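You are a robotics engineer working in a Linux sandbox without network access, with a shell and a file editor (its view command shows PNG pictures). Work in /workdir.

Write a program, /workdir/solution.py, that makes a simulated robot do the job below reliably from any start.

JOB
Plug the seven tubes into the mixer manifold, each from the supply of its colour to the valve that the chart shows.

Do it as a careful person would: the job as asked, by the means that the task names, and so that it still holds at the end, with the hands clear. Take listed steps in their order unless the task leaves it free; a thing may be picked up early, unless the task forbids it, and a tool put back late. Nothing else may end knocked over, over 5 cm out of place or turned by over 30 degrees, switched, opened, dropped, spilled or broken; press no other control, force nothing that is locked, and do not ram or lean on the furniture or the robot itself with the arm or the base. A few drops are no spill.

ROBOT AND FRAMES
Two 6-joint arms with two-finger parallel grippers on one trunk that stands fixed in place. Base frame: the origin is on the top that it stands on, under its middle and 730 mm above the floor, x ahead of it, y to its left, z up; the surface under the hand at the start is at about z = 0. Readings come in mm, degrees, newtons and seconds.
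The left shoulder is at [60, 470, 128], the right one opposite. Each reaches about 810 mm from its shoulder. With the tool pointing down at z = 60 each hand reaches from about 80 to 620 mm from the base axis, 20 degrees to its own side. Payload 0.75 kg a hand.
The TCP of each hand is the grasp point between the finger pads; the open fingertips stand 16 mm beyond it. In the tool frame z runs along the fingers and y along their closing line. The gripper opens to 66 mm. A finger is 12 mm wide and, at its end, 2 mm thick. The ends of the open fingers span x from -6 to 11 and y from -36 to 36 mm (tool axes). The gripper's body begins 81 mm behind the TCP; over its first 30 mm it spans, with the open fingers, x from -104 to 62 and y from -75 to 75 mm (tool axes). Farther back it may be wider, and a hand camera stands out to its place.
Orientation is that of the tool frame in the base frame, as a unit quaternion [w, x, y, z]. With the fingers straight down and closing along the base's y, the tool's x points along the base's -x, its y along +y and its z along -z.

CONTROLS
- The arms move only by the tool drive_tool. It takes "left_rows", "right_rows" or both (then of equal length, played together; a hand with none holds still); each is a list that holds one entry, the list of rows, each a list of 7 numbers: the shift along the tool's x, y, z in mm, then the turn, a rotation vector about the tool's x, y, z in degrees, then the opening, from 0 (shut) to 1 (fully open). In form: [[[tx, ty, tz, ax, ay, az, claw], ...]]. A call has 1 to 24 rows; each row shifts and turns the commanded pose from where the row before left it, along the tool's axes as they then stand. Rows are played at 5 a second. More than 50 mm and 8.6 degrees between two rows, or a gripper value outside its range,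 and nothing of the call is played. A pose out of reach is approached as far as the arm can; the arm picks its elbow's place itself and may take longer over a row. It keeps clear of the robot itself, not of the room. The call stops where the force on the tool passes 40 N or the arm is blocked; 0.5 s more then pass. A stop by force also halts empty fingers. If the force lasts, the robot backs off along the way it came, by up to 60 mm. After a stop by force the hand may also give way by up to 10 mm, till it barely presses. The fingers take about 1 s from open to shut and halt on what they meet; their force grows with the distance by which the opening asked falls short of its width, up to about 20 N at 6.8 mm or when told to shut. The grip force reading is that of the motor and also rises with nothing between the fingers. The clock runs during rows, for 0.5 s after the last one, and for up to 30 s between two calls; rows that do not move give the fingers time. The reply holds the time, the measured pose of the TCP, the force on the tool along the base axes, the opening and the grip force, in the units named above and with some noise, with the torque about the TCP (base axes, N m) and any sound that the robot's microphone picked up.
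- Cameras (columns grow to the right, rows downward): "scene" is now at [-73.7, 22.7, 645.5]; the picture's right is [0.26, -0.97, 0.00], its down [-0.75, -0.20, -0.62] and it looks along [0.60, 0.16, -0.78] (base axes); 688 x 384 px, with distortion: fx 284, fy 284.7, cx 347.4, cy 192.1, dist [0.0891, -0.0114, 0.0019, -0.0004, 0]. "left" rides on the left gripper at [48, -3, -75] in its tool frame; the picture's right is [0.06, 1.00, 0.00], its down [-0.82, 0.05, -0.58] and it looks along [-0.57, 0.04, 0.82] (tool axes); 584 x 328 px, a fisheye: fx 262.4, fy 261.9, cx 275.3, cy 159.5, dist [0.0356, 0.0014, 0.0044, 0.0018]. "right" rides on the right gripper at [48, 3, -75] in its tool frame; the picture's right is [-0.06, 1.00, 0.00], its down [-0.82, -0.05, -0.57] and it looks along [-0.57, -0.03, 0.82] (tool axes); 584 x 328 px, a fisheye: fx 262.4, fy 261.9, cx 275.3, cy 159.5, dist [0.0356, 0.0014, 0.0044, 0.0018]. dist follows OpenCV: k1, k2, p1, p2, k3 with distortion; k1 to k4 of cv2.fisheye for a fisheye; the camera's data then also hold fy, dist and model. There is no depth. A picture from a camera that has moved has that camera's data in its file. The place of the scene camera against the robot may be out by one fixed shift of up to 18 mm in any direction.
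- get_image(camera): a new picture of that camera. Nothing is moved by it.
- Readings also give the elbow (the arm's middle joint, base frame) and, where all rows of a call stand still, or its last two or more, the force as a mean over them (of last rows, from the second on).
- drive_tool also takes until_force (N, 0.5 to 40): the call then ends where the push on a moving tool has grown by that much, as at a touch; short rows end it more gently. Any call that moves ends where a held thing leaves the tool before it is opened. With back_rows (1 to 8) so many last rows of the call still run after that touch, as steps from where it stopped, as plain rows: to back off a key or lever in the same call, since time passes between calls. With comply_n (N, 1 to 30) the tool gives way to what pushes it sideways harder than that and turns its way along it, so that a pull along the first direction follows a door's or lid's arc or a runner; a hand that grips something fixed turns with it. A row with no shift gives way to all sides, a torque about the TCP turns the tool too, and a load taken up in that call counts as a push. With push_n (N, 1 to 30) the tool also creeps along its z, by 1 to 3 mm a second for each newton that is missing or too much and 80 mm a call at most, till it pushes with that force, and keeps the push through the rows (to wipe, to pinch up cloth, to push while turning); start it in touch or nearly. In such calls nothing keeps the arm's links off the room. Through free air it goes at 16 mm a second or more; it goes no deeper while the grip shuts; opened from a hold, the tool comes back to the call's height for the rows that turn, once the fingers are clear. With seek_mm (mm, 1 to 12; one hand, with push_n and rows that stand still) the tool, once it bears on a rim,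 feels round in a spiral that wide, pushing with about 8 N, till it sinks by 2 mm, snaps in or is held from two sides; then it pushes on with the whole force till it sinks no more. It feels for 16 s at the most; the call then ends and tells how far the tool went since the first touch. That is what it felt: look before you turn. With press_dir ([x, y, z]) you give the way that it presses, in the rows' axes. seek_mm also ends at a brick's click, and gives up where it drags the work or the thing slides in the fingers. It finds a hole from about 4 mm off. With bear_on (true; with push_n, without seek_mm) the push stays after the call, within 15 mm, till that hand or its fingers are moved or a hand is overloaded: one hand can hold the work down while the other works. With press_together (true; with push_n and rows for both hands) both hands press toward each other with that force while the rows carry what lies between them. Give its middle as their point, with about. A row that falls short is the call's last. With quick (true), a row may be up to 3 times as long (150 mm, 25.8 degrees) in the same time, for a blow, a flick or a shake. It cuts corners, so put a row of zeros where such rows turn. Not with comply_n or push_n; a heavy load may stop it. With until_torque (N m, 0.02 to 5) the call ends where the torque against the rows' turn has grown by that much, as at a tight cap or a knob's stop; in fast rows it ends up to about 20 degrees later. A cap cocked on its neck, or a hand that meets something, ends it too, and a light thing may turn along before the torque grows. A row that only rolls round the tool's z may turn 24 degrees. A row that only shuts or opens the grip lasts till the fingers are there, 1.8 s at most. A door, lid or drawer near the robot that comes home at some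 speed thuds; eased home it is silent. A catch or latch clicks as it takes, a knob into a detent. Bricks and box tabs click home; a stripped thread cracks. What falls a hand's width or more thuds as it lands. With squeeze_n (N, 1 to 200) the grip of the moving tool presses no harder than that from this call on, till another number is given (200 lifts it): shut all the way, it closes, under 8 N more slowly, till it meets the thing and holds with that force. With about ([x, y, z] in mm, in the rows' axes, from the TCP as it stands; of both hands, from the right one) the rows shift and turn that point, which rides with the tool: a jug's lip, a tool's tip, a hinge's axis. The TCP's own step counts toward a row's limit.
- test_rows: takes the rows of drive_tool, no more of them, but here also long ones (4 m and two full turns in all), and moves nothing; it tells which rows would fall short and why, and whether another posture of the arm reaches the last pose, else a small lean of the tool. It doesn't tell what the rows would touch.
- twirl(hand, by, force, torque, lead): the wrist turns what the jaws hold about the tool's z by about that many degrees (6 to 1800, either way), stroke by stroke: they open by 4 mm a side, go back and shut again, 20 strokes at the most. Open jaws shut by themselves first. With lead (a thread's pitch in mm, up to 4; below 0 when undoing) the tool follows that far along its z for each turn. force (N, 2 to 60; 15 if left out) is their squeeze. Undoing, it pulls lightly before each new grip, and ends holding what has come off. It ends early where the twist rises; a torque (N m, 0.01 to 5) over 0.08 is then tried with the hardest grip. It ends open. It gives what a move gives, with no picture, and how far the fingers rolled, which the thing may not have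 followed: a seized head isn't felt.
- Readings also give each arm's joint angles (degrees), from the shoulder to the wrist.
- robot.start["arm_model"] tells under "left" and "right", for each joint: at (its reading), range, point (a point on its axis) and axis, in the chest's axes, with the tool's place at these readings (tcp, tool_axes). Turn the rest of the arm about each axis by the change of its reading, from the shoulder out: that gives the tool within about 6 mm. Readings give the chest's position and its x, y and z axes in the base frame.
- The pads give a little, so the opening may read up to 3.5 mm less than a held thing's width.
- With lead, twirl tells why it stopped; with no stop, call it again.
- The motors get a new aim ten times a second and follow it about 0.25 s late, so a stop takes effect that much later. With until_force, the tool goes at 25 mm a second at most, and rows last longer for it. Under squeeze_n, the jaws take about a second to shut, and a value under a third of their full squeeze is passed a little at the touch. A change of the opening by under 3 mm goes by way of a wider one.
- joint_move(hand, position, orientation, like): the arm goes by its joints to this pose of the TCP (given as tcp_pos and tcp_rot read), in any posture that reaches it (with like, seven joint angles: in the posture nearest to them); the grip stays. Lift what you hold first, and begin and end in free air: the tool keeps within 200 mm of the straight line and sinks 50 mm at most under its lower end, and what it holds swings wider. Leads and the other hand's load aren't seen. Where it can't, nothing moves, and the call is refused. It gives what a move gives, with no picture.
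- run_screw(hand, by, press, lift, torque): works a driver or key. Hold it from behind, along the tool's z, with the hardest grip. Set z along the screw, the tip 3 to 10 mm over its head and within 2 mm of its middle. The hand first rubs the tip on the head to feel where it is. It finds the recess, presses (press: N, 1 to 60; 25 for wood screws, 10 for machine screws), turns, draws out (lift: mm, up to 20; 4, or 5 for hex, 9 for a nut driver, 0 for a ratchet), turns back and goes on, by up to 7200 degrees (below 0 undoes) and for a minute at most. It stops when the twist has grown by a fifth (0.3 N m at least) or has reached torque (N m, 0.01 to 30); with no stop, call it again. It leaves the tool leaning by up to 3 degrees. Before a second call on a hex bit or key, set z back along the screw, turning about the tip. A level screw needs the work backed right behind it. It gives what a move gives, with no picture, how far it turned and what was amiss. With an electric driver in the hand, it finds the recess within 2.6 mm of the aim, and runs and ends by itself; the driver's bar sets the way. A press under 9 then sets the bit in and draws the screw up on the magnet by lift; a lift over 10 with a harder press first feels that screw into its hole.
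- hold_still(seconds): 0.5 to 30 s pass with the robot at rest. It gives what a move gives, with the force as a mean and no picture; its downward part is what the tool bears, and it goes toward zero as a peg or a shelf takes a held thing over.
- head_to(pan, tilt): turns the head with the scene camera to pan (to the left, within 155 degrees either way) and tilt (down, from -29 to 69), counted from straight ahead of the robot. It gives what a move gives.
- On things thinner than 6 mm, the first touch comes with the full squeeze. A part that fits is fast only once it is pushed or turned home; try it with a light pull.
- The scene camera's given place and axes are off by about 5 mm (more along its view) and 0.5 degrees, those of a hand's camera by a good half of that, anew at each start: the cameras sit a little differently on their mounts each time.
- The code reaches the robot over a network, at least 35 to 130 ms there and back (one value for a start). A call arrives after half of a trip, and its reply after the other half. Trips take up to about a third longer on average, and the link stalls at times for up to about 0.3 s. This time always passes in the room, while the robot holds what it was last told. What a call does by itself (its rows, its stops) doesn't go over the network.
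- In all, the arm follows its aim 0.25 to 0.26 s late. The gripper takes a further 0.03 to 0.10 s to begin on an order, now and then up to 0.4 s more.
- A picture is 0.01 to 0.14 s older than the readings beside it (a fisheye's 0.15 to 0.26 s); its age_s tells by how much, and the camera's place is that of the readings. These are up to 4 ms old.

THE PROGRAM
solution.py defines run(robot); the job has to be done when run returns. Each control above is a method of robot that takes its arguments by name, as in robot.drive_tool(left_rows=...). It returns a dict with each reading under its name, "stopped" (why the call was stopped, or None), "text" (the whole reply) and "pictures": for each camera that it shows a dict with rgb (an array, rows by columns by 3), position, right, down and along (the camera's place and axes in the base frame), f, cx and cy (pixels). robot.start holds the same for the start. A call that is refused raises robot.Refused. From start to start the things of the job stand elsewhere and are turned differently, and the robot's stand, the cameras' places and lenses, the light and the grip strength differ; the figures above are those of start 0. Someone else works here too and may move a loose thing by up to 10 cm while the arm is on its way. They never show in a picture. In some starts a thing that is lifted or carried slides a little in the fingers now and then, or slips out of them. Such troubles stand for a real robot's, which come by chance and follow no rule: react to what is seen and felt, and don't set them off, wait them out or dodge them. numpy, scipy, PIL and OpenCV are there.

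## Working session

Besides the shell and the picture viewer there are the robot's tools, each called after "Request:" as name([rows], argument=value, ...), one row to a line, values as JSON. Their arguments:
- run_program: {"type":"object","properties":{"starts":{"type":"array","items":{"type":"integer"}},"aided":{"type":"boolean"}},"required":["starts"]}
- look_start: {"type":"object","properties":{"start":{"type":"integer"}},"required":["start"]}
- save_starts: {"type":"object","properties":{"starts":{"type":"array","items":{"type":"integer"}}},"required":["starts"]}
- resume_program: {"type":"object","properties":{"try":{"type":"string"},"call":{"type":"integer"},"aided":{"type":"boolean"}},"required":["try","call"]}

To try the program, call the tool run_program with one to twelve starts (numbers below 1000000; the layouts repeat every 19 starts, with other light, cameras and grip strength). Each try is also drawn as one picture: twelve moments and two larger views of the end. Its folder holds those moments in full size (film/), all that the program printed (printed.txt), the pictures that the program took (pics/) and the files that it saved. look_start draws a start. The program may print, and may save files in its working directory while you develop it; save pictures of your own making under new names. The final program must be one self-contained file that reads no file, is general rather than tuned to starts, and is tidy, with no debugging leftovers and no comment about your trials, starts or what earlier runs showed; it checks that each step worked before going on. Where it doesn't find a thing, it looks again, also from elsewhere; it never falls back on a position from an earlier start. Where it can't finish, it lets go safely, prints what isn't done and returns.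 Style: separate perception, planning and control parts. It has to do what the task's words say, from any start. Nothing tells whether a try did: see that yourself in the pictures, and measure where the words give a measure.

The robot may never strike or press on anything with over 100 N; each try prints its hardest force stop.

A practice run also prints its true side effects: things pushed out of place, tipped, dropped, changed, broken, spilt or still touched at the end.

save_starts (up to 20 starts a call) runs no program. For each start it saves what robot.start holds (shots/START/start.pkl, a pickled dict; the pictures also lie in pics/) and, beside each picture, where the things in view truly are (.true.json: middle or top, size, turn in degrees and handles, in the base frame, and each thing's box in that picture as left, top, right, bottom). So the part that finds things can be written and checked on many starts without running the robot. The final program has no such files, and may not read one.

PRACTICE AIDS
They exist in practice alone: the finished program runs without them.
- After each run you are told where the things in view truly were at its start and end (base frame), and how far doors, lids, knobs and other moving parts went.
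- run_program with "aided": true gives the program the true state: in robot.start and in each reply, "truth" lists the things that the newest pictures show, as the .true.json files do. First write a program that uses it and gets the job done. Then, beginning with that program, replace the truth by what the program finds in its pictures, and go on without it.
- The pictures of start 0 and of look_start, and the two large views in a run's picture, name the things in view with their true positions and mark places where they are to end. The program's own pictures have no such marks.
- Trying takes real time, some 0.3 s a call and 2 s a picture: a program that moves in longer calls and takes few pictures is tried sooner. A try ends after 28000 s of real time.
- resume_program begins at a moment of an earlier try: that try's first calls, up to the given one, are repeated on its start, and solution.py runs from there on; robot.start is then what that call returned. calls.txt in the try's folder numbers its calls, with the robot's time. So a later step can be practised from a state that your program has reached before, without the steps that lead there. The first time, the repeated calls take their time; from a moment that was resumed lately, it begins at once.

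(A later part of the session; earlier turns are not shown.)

View /workdir/v/sc0.png

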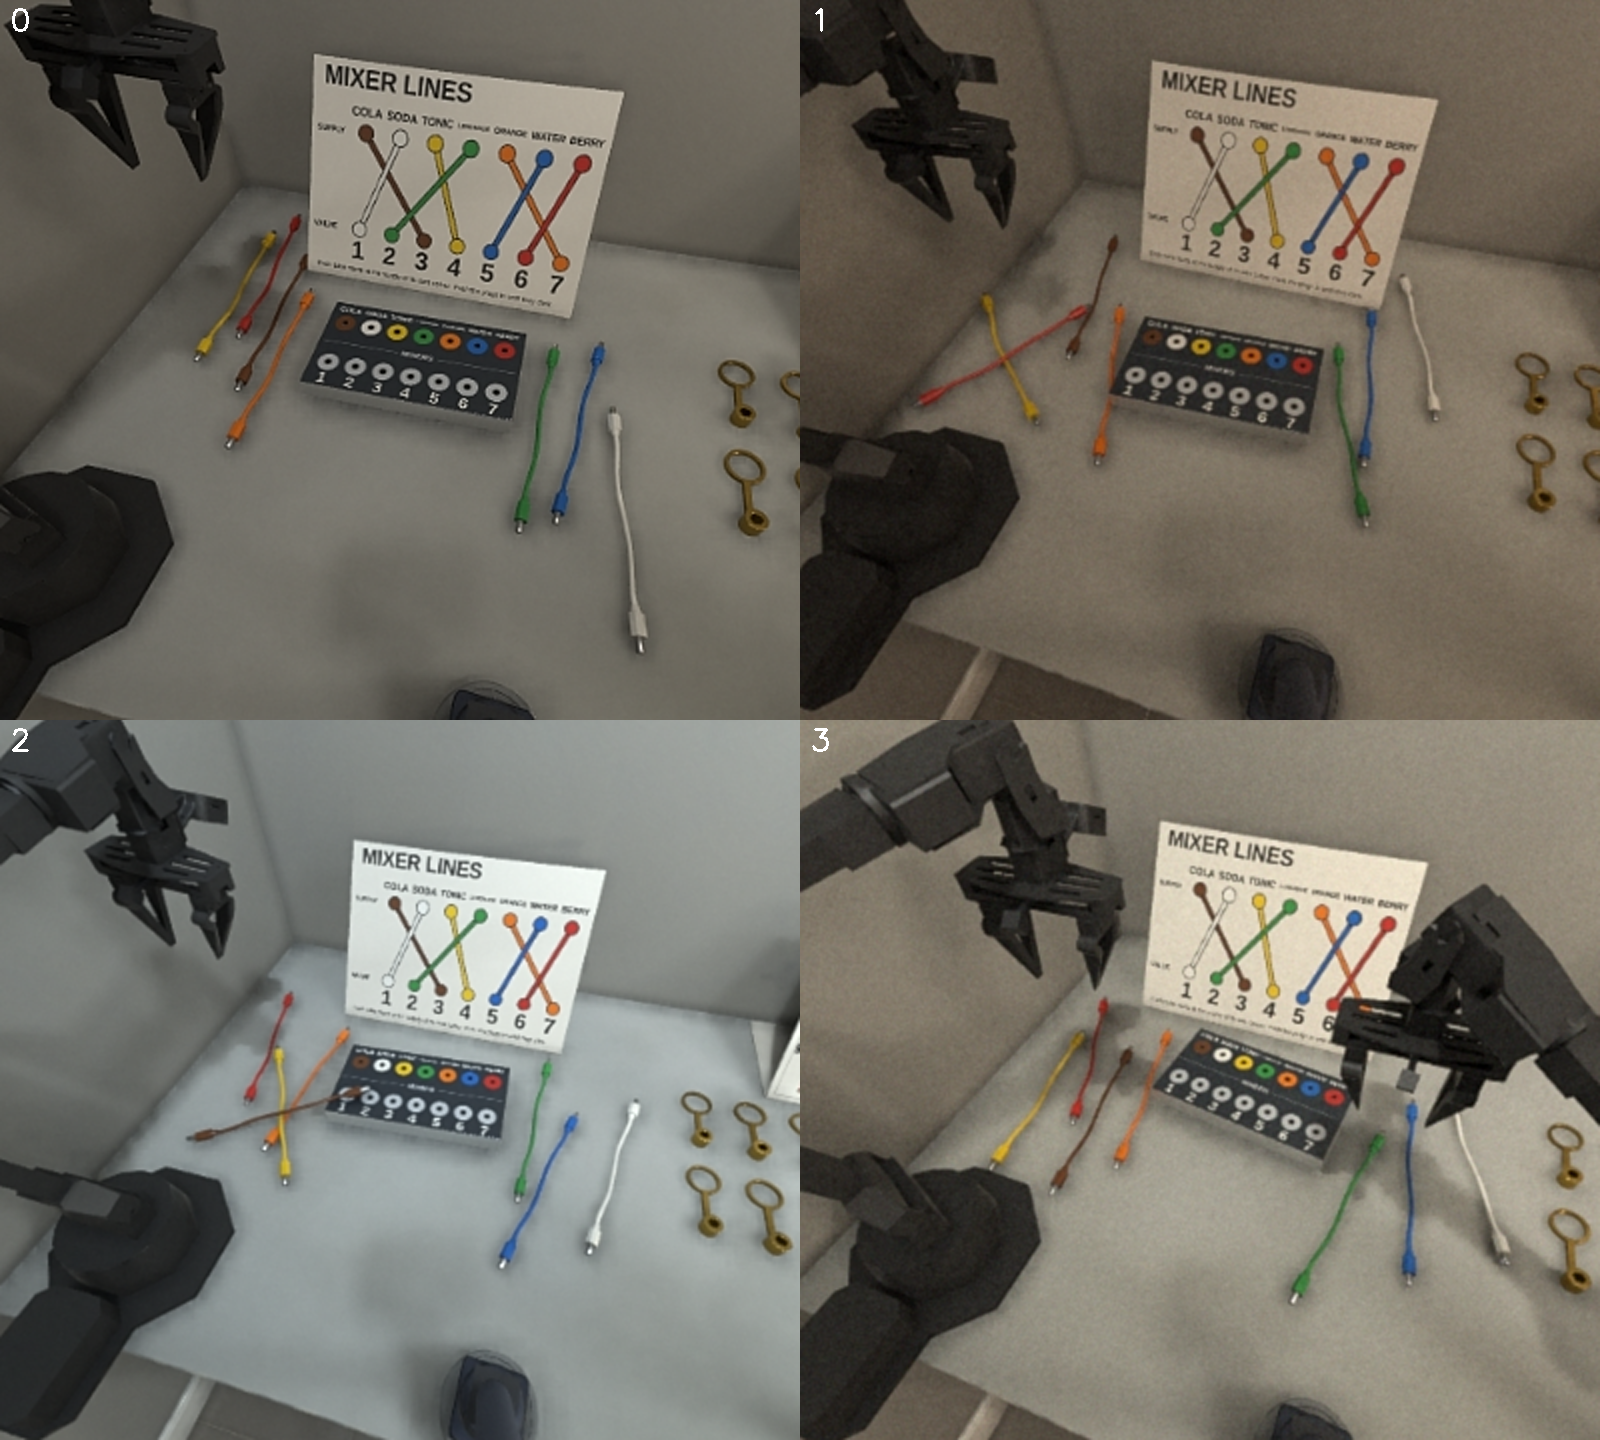

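View /workdir/v/sc1.png

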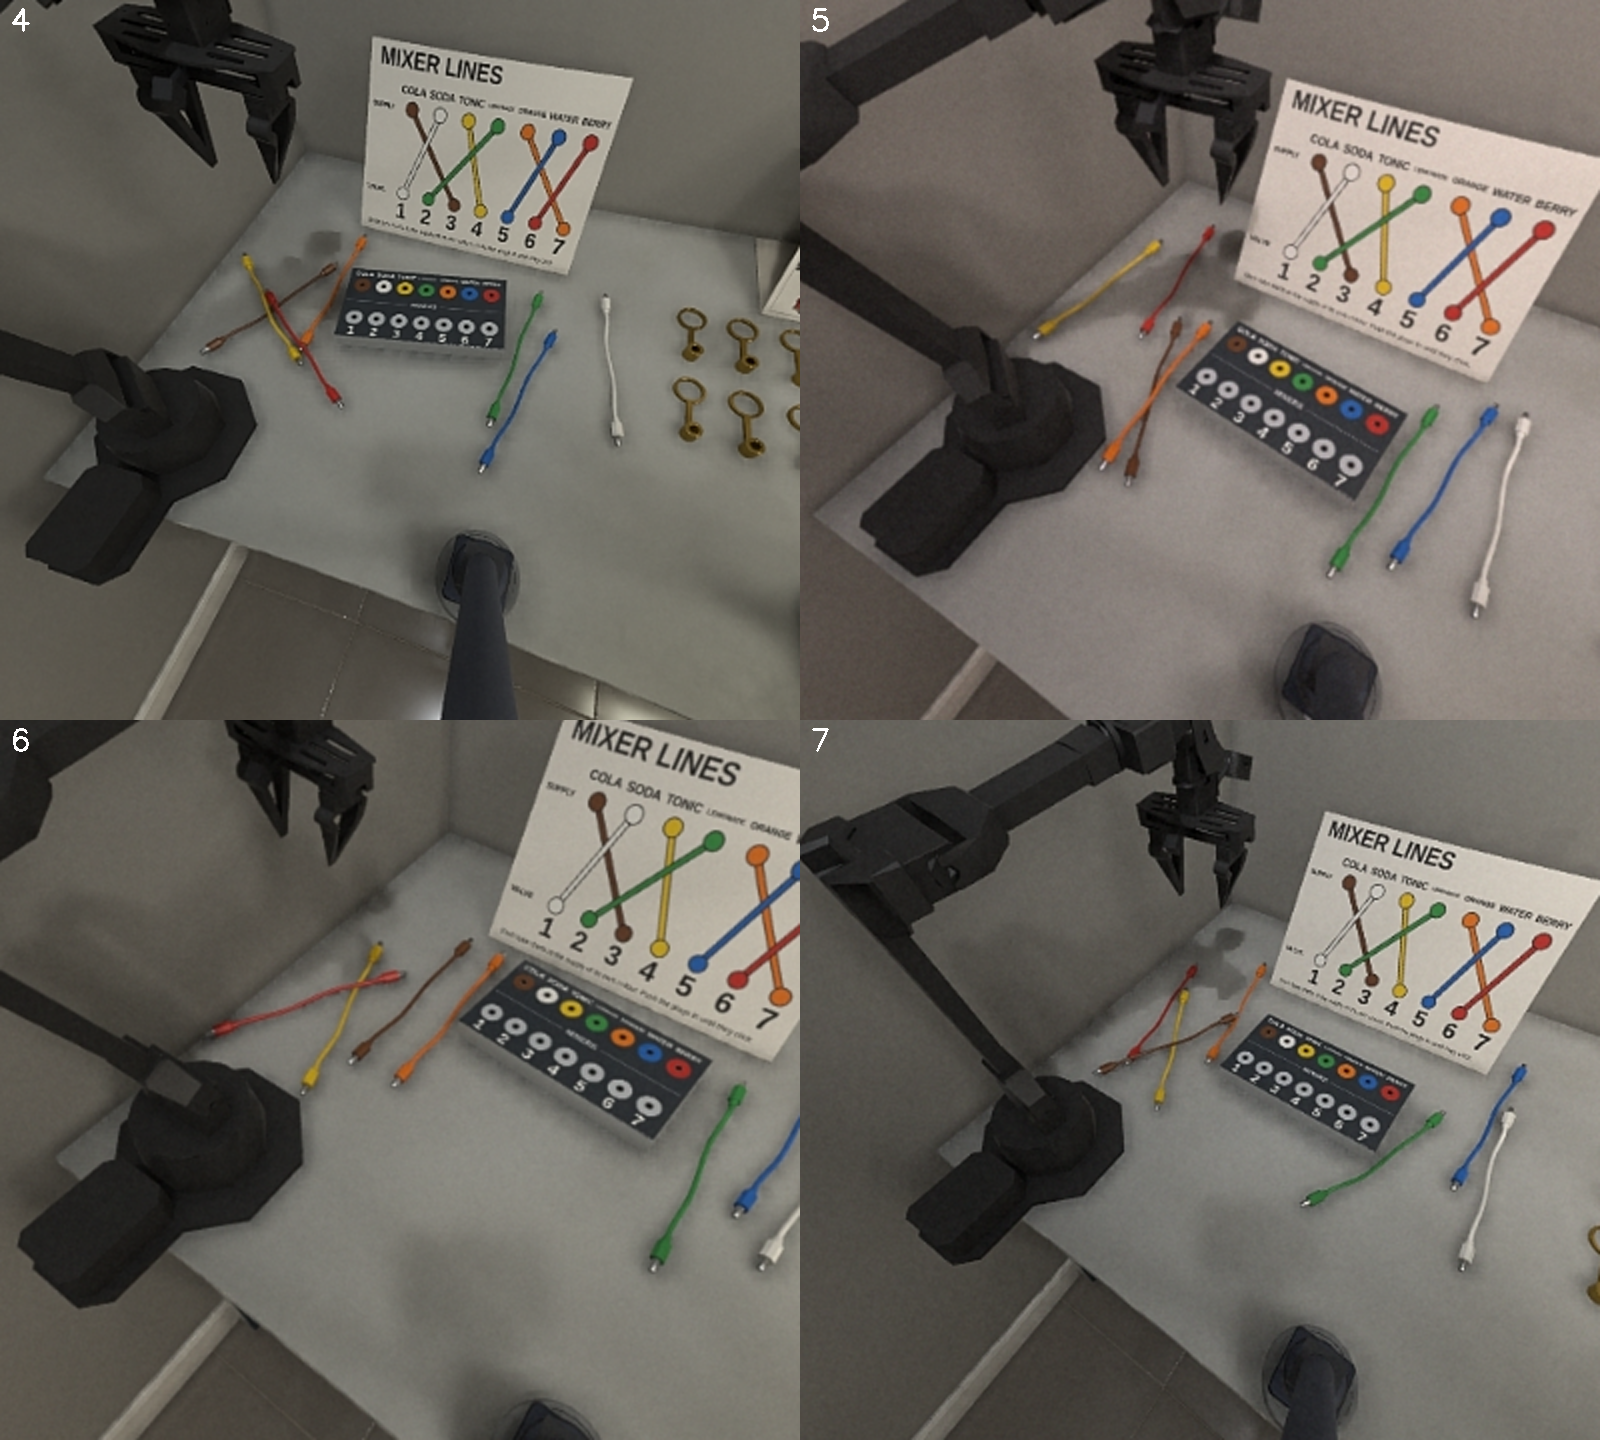

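View /workdir/v/sc2.png

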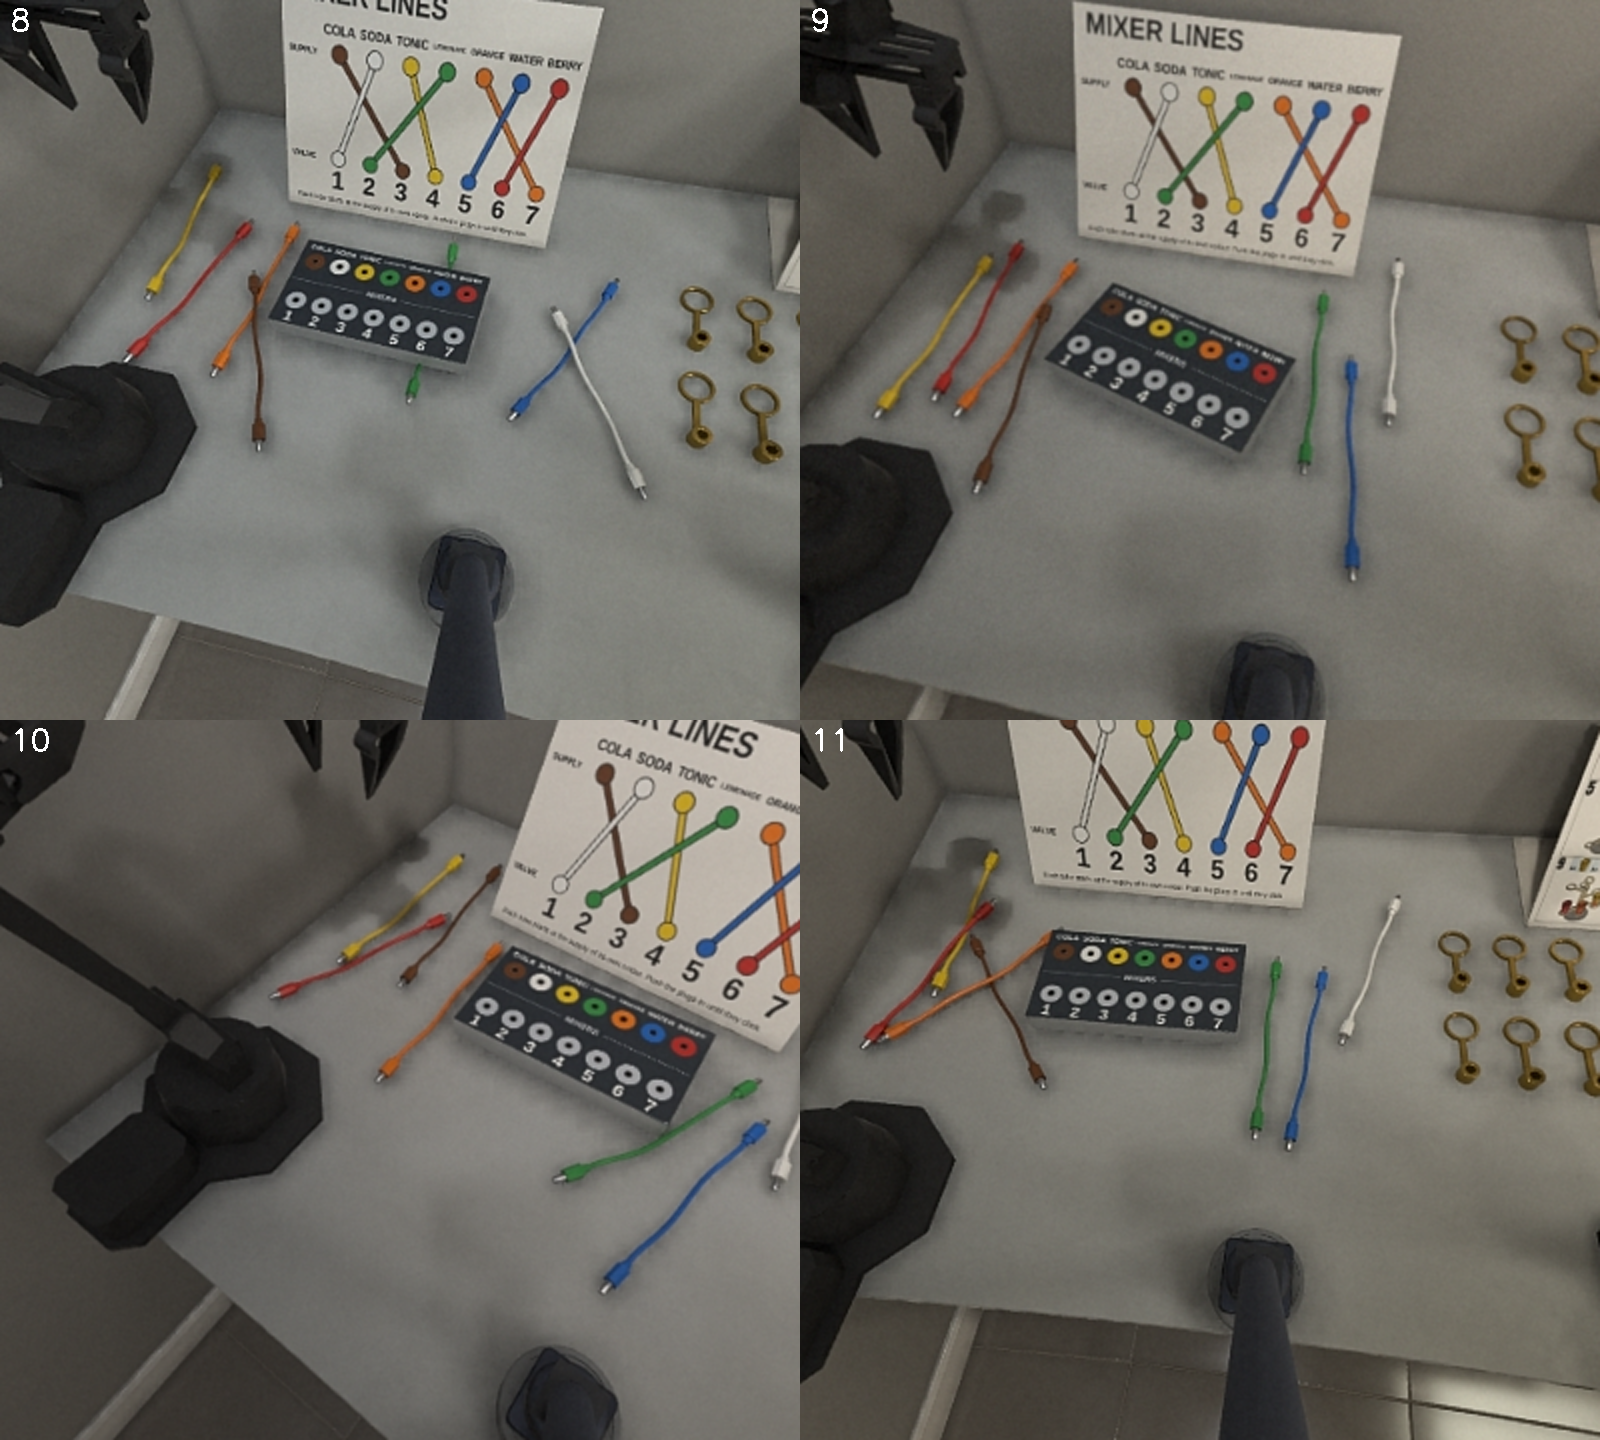

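View /workdir/v/sc3.png

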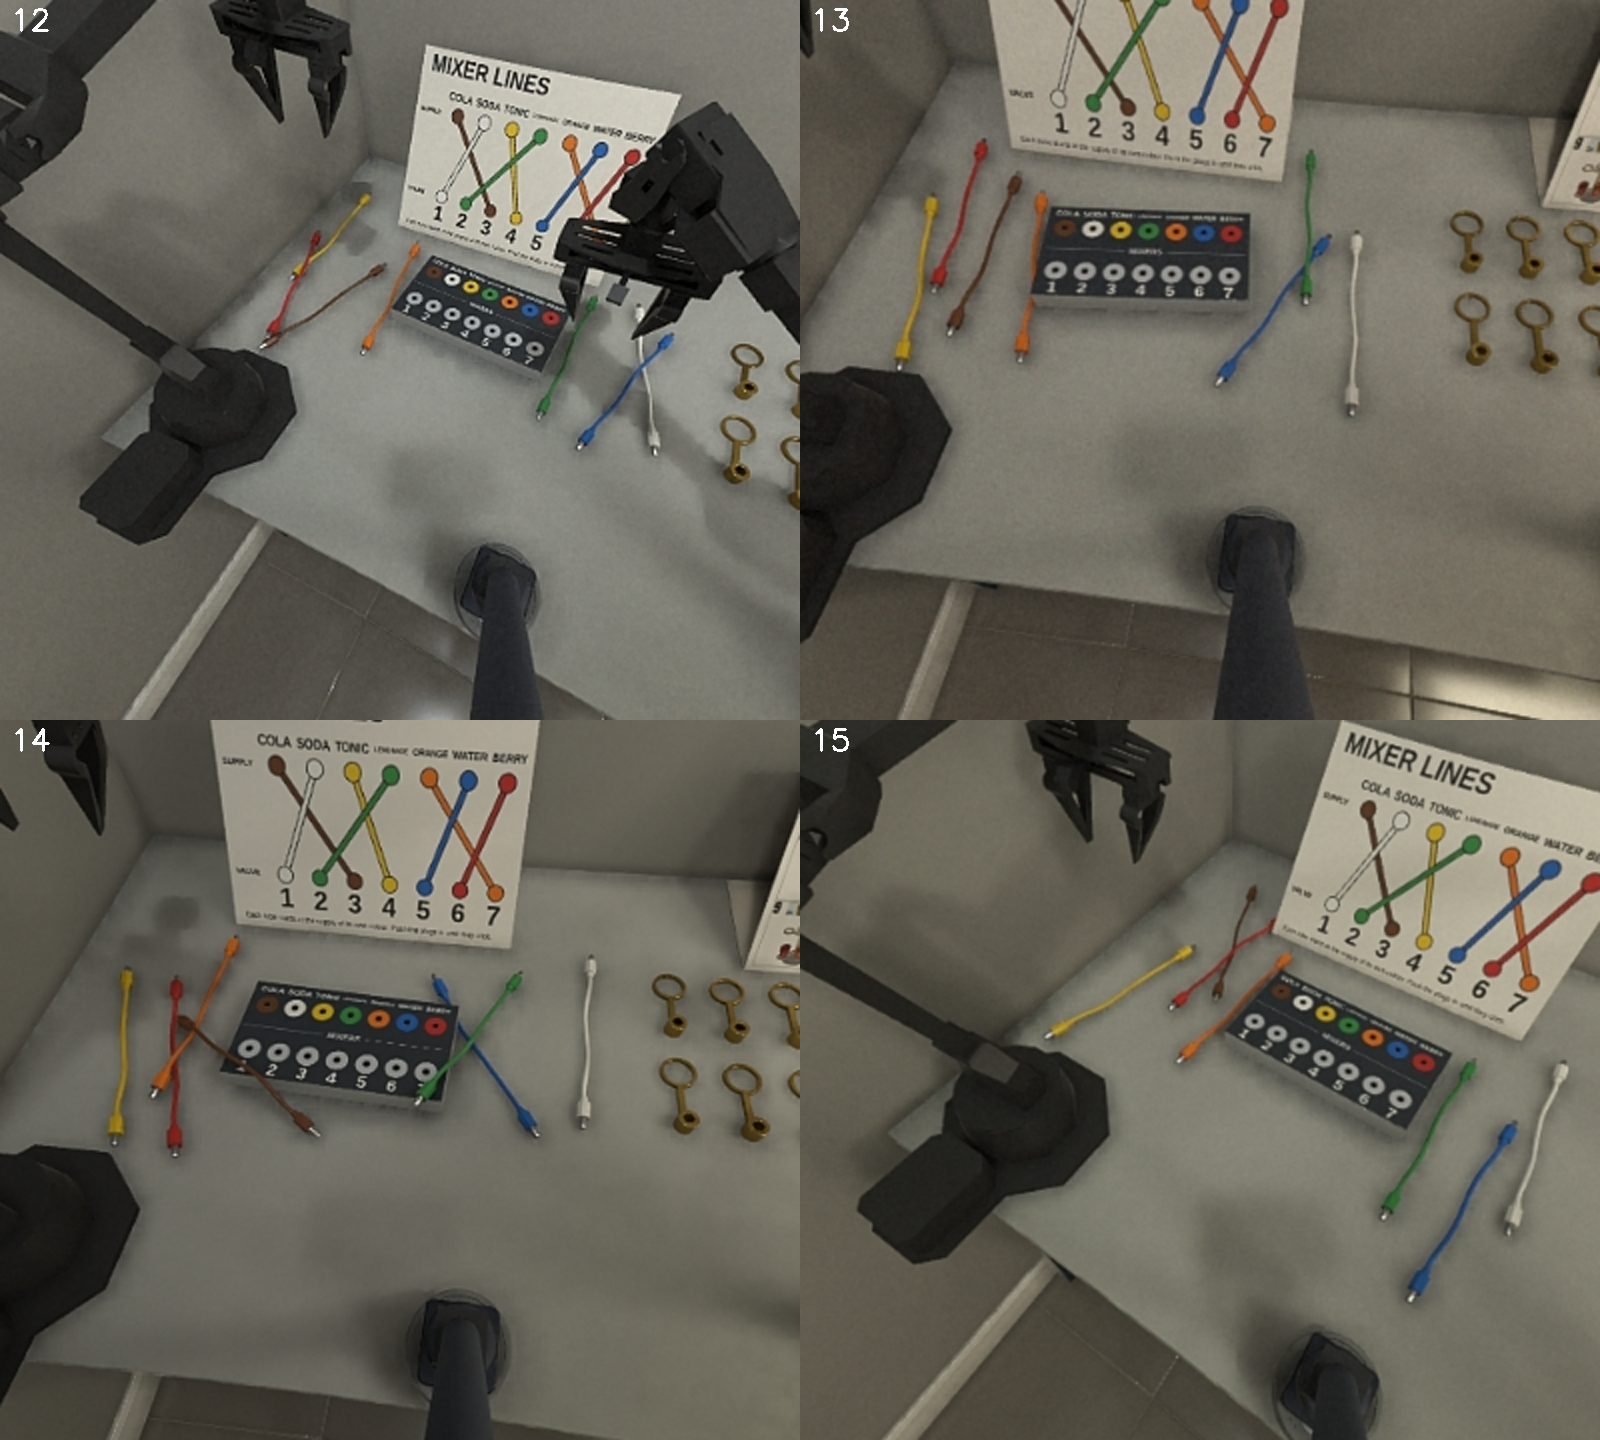

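View /workdir/v/sc4.png

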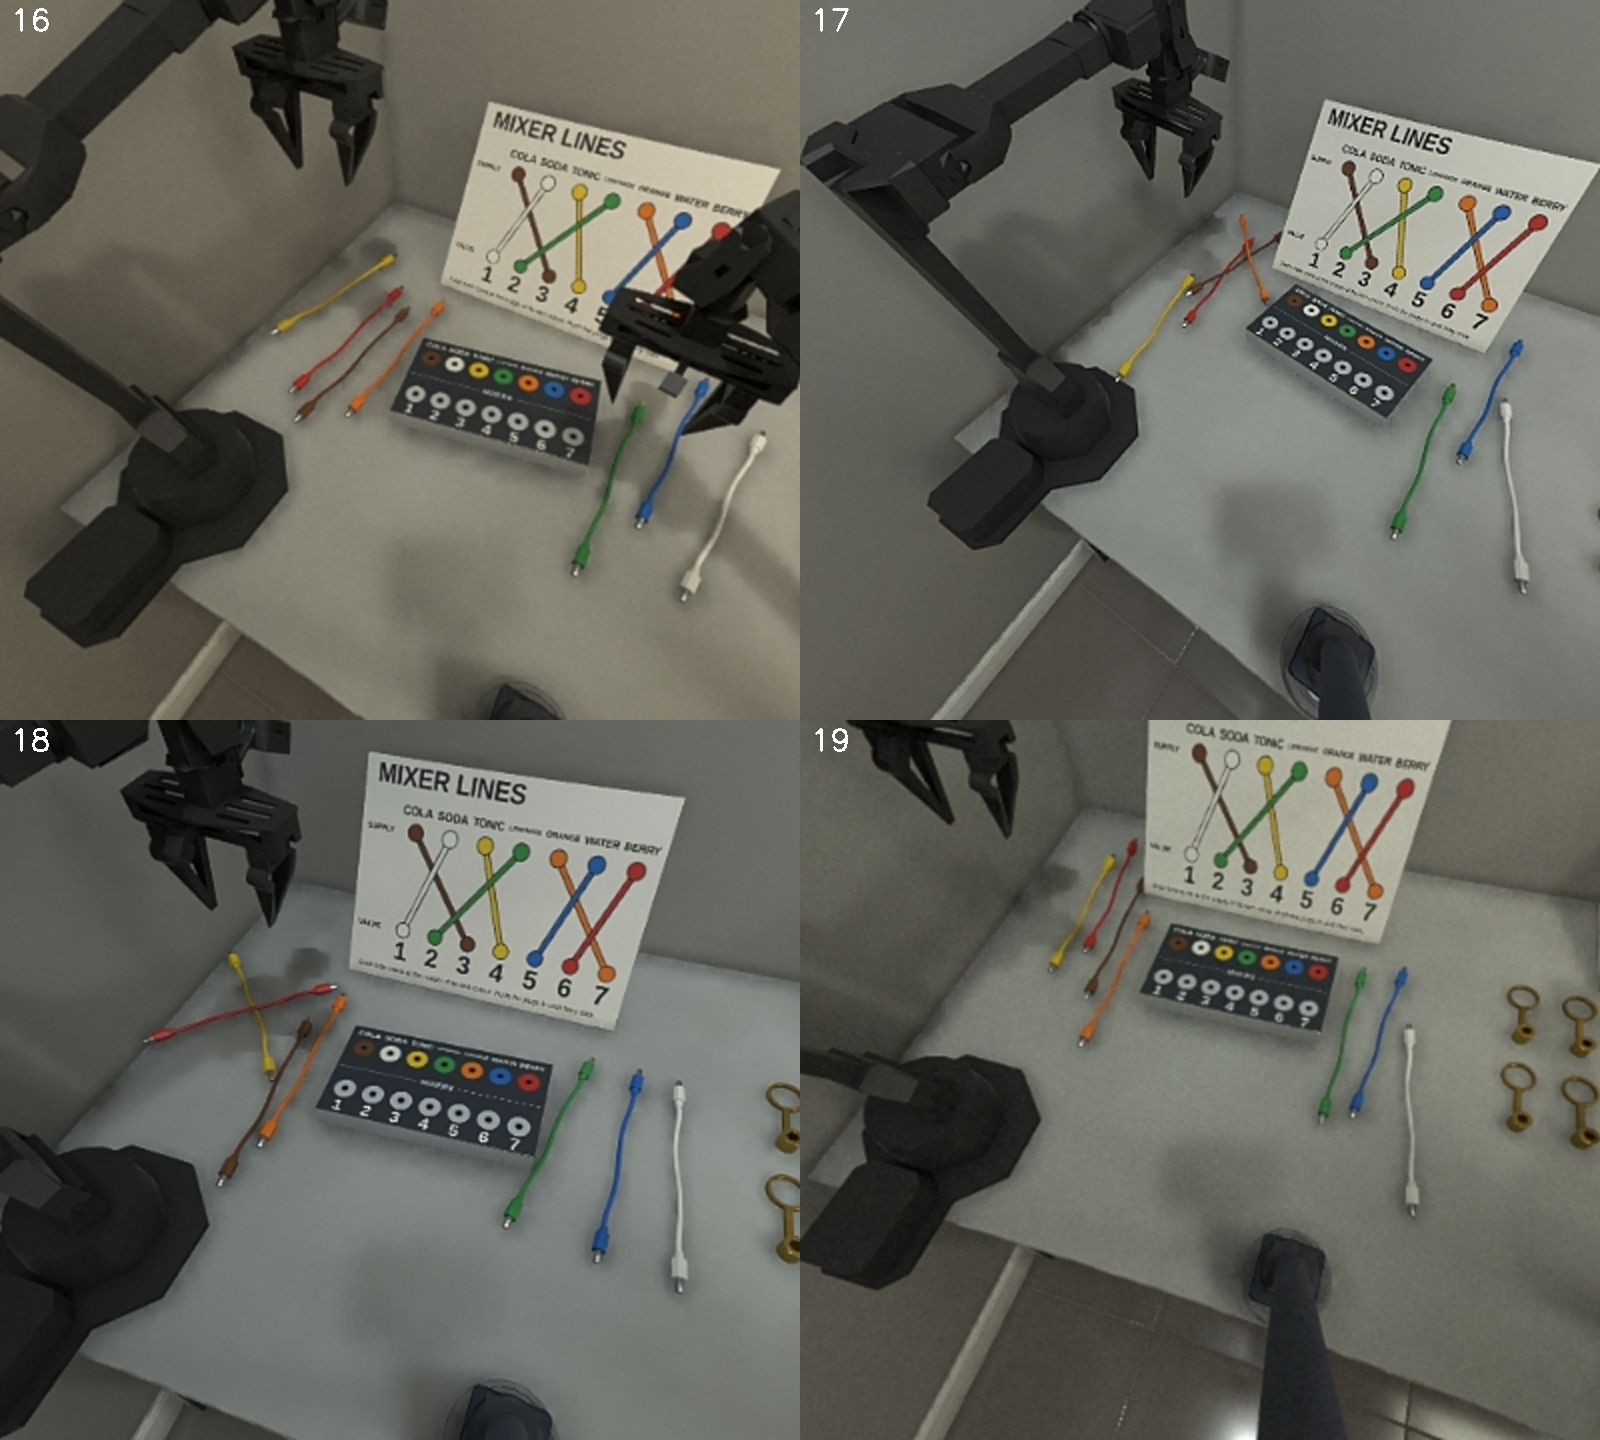

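```bash
cd /workdir && python3 -c "
import json
for s in [1,2,4,8,11,14,15,17]:
    seen={}
    for c in ['scene','left','right']:
        for t in json.load(open(f'shots/{s}/pics/000_{c}.true.json'))['things']:
            seen[(t['name'],tuple(t['centre']))]=t
    print('---',s)
    for k,t in sorted(seen.items()):
        if 'plug' in k[0]: print(t['name'],t['centre'],t.get('yaw'),t.get('tilt'),t.get('foot_top_z'),t.get('top_z'), end=' | ')
    print()
names=set()
for s in range(20):
    for c in ['scene','left','right']:
        for t in json.load(open(f'shots/{s}/pics/000_{c}.true.json'))['things']: names.add(t['name'])
print(names)
"
python3 -c "
import pickle, cv2, numpy as np
ims=[]
for s,c in [(8,'left'),(14,'left'),(3,'right'),(18,'left')]:
    d=pickle.load(open(f'shots/{s}/start.pkl','rb'))
    im=d['pictures'][c]['rgb'][::-1,::-1,::-1].copy()
    im=cv2.resize(im,None,fx=1.5,fy=1.5,interpolation=cv2.INTER_CUBIC)
    ims.append(im)
cv2.imwrite(f'v/a.png',np.vstack([np.hstack(ims[:2]),np.hstack(ims[2:])]))
"
```

```text
--- 1
brown plug [335.0, 417.0, 7.0] 98.0 90 [0.0, 15.0] None | brown plug [575.0, 462.0, 7.0] 102.0 90 [0.0, 15.0] None | green plug [209.0, -44.0, 7.0] 111.0 90 [0.0, 15.0] None | green plug [442.0, 27.0, 7.0] 103.0 90 [0.0, 15.0] None | orange plug [189.0, 302.0, 7.0] 108.0 90 [0.0, 15.0] None | orange plug [420.0, 379.0, 7.0] 108.0 90 [0.0, 15.0] None | white plug [386.0, -116.0, 7.0] 101.0 90 [0.0, 15.0] None | white plug [621.0, -52.0, 7.0] 109.0 90 [0.0, 15.0] None | yellow plug [214.0, 416.0, 7.0] 140.0 90 [-3.0, 18.0] None | yellow plug [381.0, 593.0, 7.0] 133.0 90 [-3.0, 18.0] None | 
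--- 2
brown plug [223.0, 496.0, 8.0] -149.0 88 [-1.0, 16.0] None | brown plug [345.0, 287.0, 42.0] -151.0 99 [31.0, 52.0] None | green plug [267.0, 5.0, 7.0] 88.0 90 [0.0, 15.0] None | green plug [510.0, -3.0, 7.0] 88.0 90 [0.0, 15.0] None | orange plug [245.0, 392.0, 8.0] -4.0 91 [0.0, 16.0] None | orange plug [489.0, 375.0, 8.0] 174.0 91 [0.0, 15.0] None | white plug [221.0, -99.0, 7.0] 78.0 90 [0.0, 15.0] None | white plug [460.0, -149.0, 7.0] 78.0 90 [0.0, 15.0] None | yellow plug [199.0, 345.0, 8.0] -61.0 89 [0.0, 15.0] None | yellow plug [410.0, 467.0, 7.0] -59.0 90 [0.0, 15.0] None | 
--- 4
brown plug [206.0, 506.0, 7.0] 62.0 90 [0.0, 15.0] None | brown plug [425.0, 397.0, 7.0] 65.0 90 [0.0, 15.0] None | green plug [225.0, 32.0, 7.0] 85.0 90 [0.0, 15.0] None | green plug [468.0, 10.0, 7.0] 85.0 90 [0.0, 15.0] None | orange plug [263.0, 367.0, 7.0] 91.0 90 [0.0, 15.0] None | orange plug [507.0, 368.0, 7.0] 90.0 90 [0.0, 15.0] None | white plug [253.0, -148.0, 7.0] 100.0 90 [0.0, 15.0] None | white plug [493.0, -104.0, 7.0] 100.0 90 [0.0, 15.0] None | yellow plug [229.0, 369.0, 8.0] -38.0 92 [0.0, 16.0] None | yellow plug [392.0, 550.0, 8.0] -46.0 92 [0.0, 16.0] None | 
--- 8
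brown plug [109.0, 288.0, 7.0] 114.0 90 [0.0, 15.0] None | brown plug [331.0, 388.0, 8.0] 115.0 88 [-1.0, 16.0] None | green plug [207.0, 115.0, 21.0] 89.0 105 [7.0, 35.0] None | green plug [453.0, 115.0, 18.0] 94.0 102 [6.0, 30.0] None | orange plug [193.0, 379.0, 7.0] 88.0 90 [0.0, 15.0] None | orange plug [437.0, 369.0, 7.0] 88.0 90 [0.0, 15.0] None | white plug [160.0, -176.0, 7.0] 118.0 90 [0.0, 15.0] None | white plug [374.0, -58.0, 8.0] 120.0 87 [-1.0, 16.0] None | yellow plug [287.0, 522.0, 7.0] 94.0 90 [0.0, 15.0] None | yellow plug [531.0, 538.0, 7.0] 94.0 90 [0.0, 15.0] None | 
--- 11
brown plug [221.0, 303.0, 7.0] 127.0 90 [0.0, 15.0] None | brown plug [418.0, 446.0, 7.0] 124.0 90 [0.0, 15.0] None | green plug [185.0, 16.0, 7.0] 89.0 90 [0.0, 15.0] None | green plug [429.0, 10.0, 7.0] 89.0 90 [0.0, 15.0] None | orange plug [264.0, 502.0, 7.0] -134.0 90 [-3.0, 18.0] None | orange plug [449.0, 345.0, 7.0] -126.0 90 [-3.0, 18.0] None | white plug [334.0, -92.0, 7.0] 74.0 90 [0.0, 15.0] None | white plug [568.0, -160.0, 7.0] 74.0 90 [0.0, 15.0] None | yellow plug [347.0, 475.0, 7.0] 90.0 90 [0.0, 15.0] None | yellow plug [591.0, 476.0, 7.0] 90.0 90 [0.0, 15.0] None | 
--- 14
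brown plug [224.0, 210.0, 11.0] 138.0 69 [-6.0, 28.0] None | brown plug [355.0, 407.0, 11.0] 152.0 70 [-6.0, 28.0] None | green plug [266.0, 69.0, 43.0] 67.0 94 [32.0, 54.0] None | green plug [486.0, -30.0, 9.0] 69.0 83 [-3.0, 21.0] None | orange plug [261.0, 406.0, 8.0] 84.0 88 [-1.0, 16.0] None | orange plug [504.0, 390.0, 7.0] 88.0 90 [0.0, 15.0] None | white plug [284.0, -126.0, 7.0] 87.0 90 [0.0, 15.0] None | white plug [527.0, -137.0, 7.0] 87.0 90 [0.0, 15.0] None | yellow plug [192.0, 433.0, 7.0] 110.0 90 [0.0, 15.0] None | yellow plug [422.0, 516.0, 7.0] 110.0 90 [0.0, 15.0] None | 
--- 15
brown plug [386.0, 393.0, 7.0] 111.0 90 [0.0, 15.0] None | brown plug [615.0, 476.0, 7.0] 108.0 90 [0.0, 15.0] None | green plug [216.0, 25.0, 7.0] 88.0 90 [0.0, 15.0] None | green plug [460.0, 18.0, 7.0] 88.0 90 [0.0, 15.0] None | orange plug [262.0, 362.0, 7.0] 85.0 90 [0.0, 15.0] None | orange plug [505.0, 342.0, 7.0] 85.0 90 [0.0, 15.0] None | white plug [281.0, -98.0, 7.0] 93.0 90 [0.0, 15.0] None | white plug [525.0, -86.0, 7.0] 93.0 90 [0.0, 15.0] None | yellow plug [190.0, 542.0, 7.0] 77.0 90 [0.0, 15.0] None | yellow plug [427.0, 486.0, 7.0] 77.0 90 [0.0, 15.0] None | 
--- 17
brown plug [407.0, 484.0, 8.0] 74.0 86 [-1.0, 17.0] None | brown plug [644.0, 426.0, 7.0] 78.0 90 [0.0, 15.0] None | green plug [191.0, -15.0, 7.0] 92.0 90 [0.0, 15.0] None | green plug [435.0, -7.0, 7.0] 92.0 90 [0.0, 15.0] None | orange plug [464.0, 358.0, 8.0] -135.0 88 [-1.0, 16.0] None | orange plug [642.0, 523.0, 8.0] 40.0 85 [-1.0, 18.0] None | white plug [218.0, -158.0, 7.0] 107.0 90 [0.0, 15.0] None | white plug [451.0, -86.0, 7.0] 107.0 90 [0.0, 15.0] None | yellow plug [179.0, 468.0, 7.0] 100.0 90 [0.0, 15.0] None | yellow plug [420.0, 510.0, 7.0] 99.0 90 [0.0, 15.0] None | 
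{'brown tube', 'brown plug', 'green plug', 'orange plug', 'yellow tube', 'white plug', 'green tube', 'yellow plug', 'orange tube', 'blue tube', 'white tube'}
```

View /workdir/v/a.png

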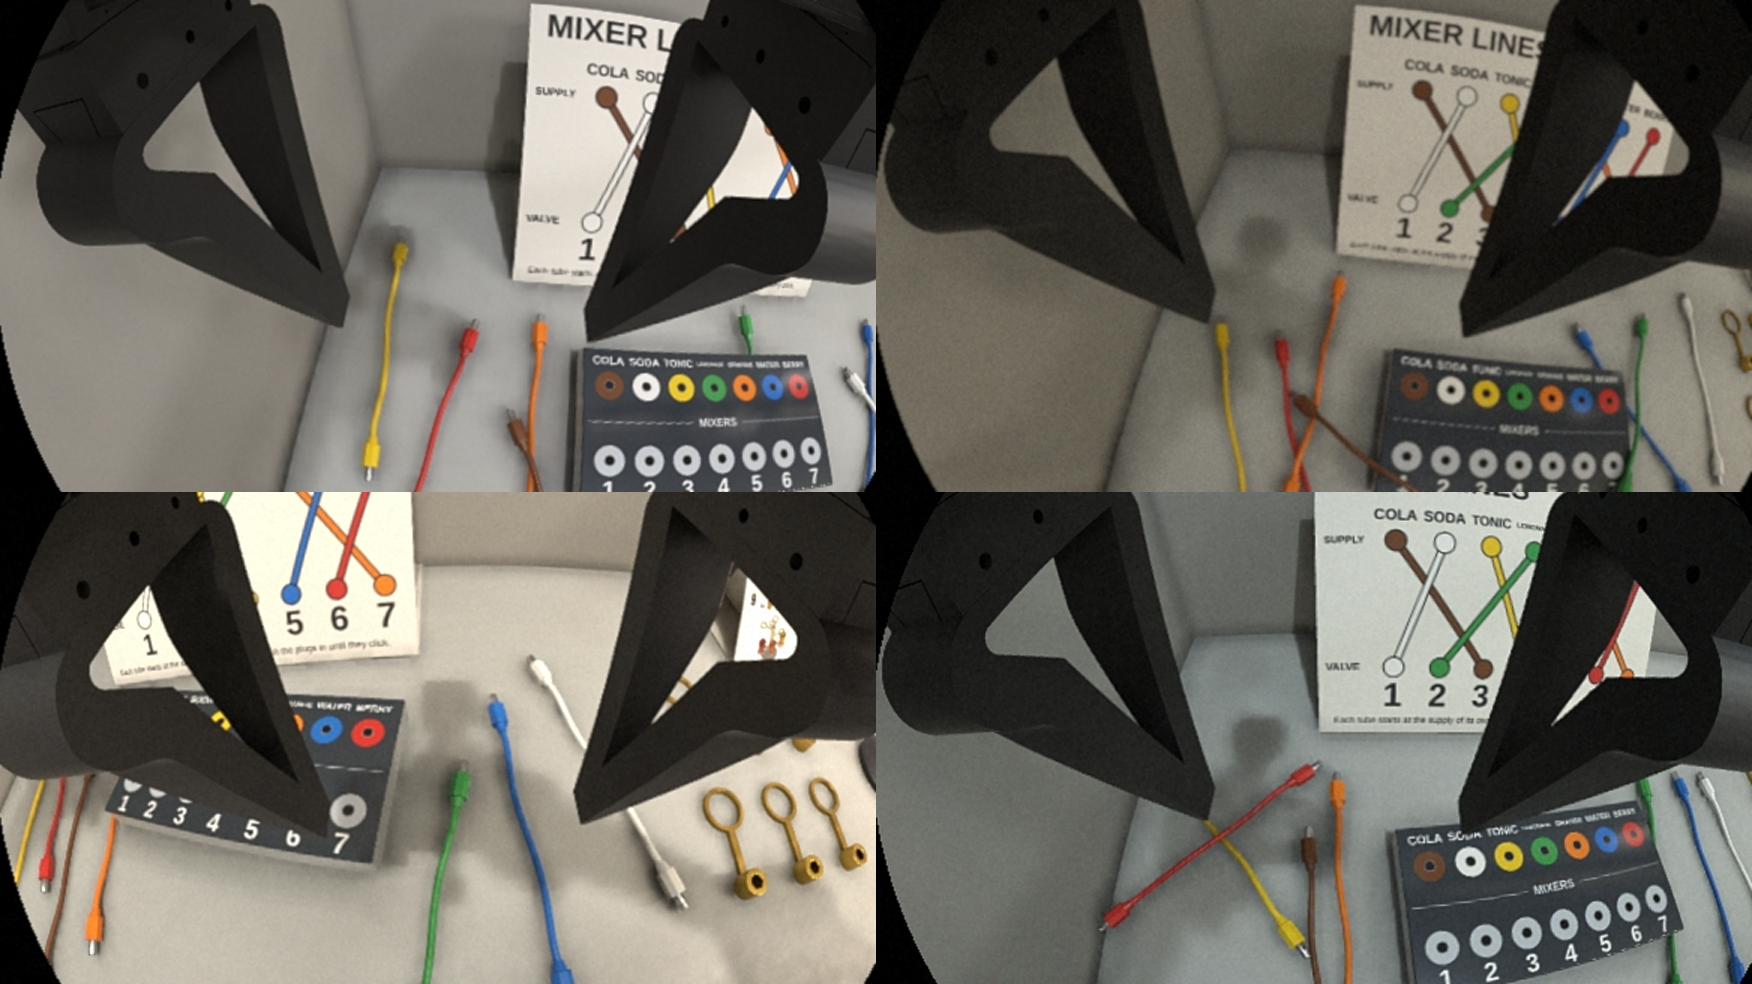

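```bash
mkdir -p /workdir/dev && cd /workdir/dev && cat > base0.py <<'EOF'
import numpy as np, cv2, pickle, time
from scipy.spatial.transform import Rotation as Rot

def quat_R(q): return Rot.from_quat([q[1],q[2],q[3],q[0]]).as_matrix()
def R_quat(R):
    q=Rot.from_matrix(R).as_quat(); return [q[3],q[0],q[1],q[2]]
def unit(v):
    v=np.asarray(v,float); return v/np.linalg.norm(v)
def rot(axis,deg): return Rot.from_rotvec(unit(axis)*np.radians(deg)).as_matrix()
DOWN=np.diag([-1.,1,-1])
def tool_R(az,lean):
    """fingers lean by `lean` deg from straight down toward azimuth az; camera on the side opposite az"""
    return rot([0,0,1],az)@rot([0,1,0],-lean)@DOWN
LOG=[]
def log(tag,r):
    d={k:v for k,v in r.items() if k not in('arm_model',)}
    LOG.append((tag,d))
def dump():
    pickle.dump(LOG,open('log.pkl','wb'))
class Arm:
    def __init__(s,robot,side):
        s.robot=robot; s.side=side; s.r=robot.start
        s.p,s.R=s.meas(); s.claw=min(1,s.r[side+'_width']/66)
    def meas(s): return np.array(s.r[s.side+'_tcp_pos'],float),quat_R(s.r[s.side+'_tcp_rot'])
    def rows_to(s,p,R,claw,step=30,turn=7):
        dv=Rot.from_matrix(s.R.T@R).as_rotvec()
        n=int(max(1,np.ceil(np.linalg.norm(p-s.p)/step),np.ceil(np.degrees(np.linalg.norm(dv))/turn)))
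        rows=[];Rc=s.R.copy();dR=Rot.from_rotvec(dv/n).as_matrix()
        for i in range(n):
            rows.append([*map(float,Rc.T@(p-s.p)/n),*map(float,np.degrees(dv/n)),float(claw)]);Rc=Rc@dR
        return rows
    def go(s,p=None,R=None,claw=None,step=30,turn=7,still=0,tag='',**kw):
        p=s.p if p is None else np.array(p,float); R=s.R if R is None else R; claw=s.claw if claw is None else claw
        rows=s.rows_to(p,R,claw,step,turn)+[[0,0,0,0,0,0,float(claw)]]*still
        t=time.time()
        for i in range(0,len(rows),24):
            s.r=s.robot.drive_tool(**{s.side+'_rows':[rows[i:i+24]]},**kw)
            if s.r['stopped']: break
        s.p,s.R,s.claw=p,R,claw
        mp,mR=s.meas()
        print(tag,'t',s.r['time'],'cmd',p.round(1),'err',(mp-p).round(1),np.degrees(Rot.from_matrix(mR@R.T).as_rotvec()).round(1),'F',s.r[s.side+'_contact_force'],'w',s.r[s.side+'_width'],s.r[s.side+'_grasp_force'],'q',s.r[s.side+'_joint angles'],'stop',s.r['stopped'],'pics',list(s.r.get('pictures',{})),'%.1fs'%(time.time()-t))
        log(tag,s.r)
        return s.r
def pic(robot,c,tag=''):
    t=time.time()
    r=robot.get_image(camera=c); log('pic '+c+' '+tag,r); print('pic',c,tag,r.get('time'),'%.1fs'%(time.time()-t)); return r
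EOF
cat > e1.py <<'EOF'
def run(robot):
    L=Arm(robot,'left')
    try:
        L.go([280,190,220],tool_R(0,-20),tag='over',still=2); print(L.r['text'])
        r=pic(robot,'left'); print(r['text']); print(r.keys())
        L.go(tag='still',still=2)
        L.go(tag='still',still=2)
        L.go([330,190,130],tool_R(0,-20),tag='over',still=2); pic(robot,'left'); pic(robot,'scene')
        L.go([330,190,130],claw=0.22,tag='over',still=6); pic(robot,'left')
        L.go([300,190,160],tool_R(0,0),claw=0.6,tag='over')
        L.go([230,1,100],tool_R(0,0),claw=0.6,tag='green',still=2); pic(robot,'left')
        L.go([230,1,50],tag='green',still=2); pic(robot,'left')
        L.go([230,1,30],tag='green',still=2); pic(robot,'left'); pic(robot,'scene')
        L.go([230,1,5],tag='touch',step=3,until_force=4); print(L.r['text']); pic(robot,'left')
        L.p,L.R=L.meas()
        L.go(tag='still',still=2)
        L.go(L.p+[0,0,3],tag='up',still=2)
        L.go(claw=0,tag='shut',still=3); pic(robot,'left')
        L.go(L.p+[0,0,60],tag='up',still=2); pic(robot,'left'); pic(robot,'scene')
        L.go(L.p+[0,0,60],tag='up',still=2); pic(robot,'left'); pic(robot,'scene')
        L.go(L.p+[0,0,100],tag='up',still=2); pic(robot,'left'); pic(robot,'scene')
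        L.go([250,150,250],tool_R(-90,0),tag='up',still=5); pic(robot,'left'); pic(robot,'scene')
        L.go([250,150,250],tool_R(-90,45),tag='up',still=5); pic(robot,'left'); pic(robot,'scene')
        L.go([250,100,250],tool_R(-90,85),tag='up',still=5); pic(robot,'left'); pic(robot,'scene')
    finally:
        dump()
EOF
cat base0.py e1.py > ../solution.py
```

```text
(no output)
```

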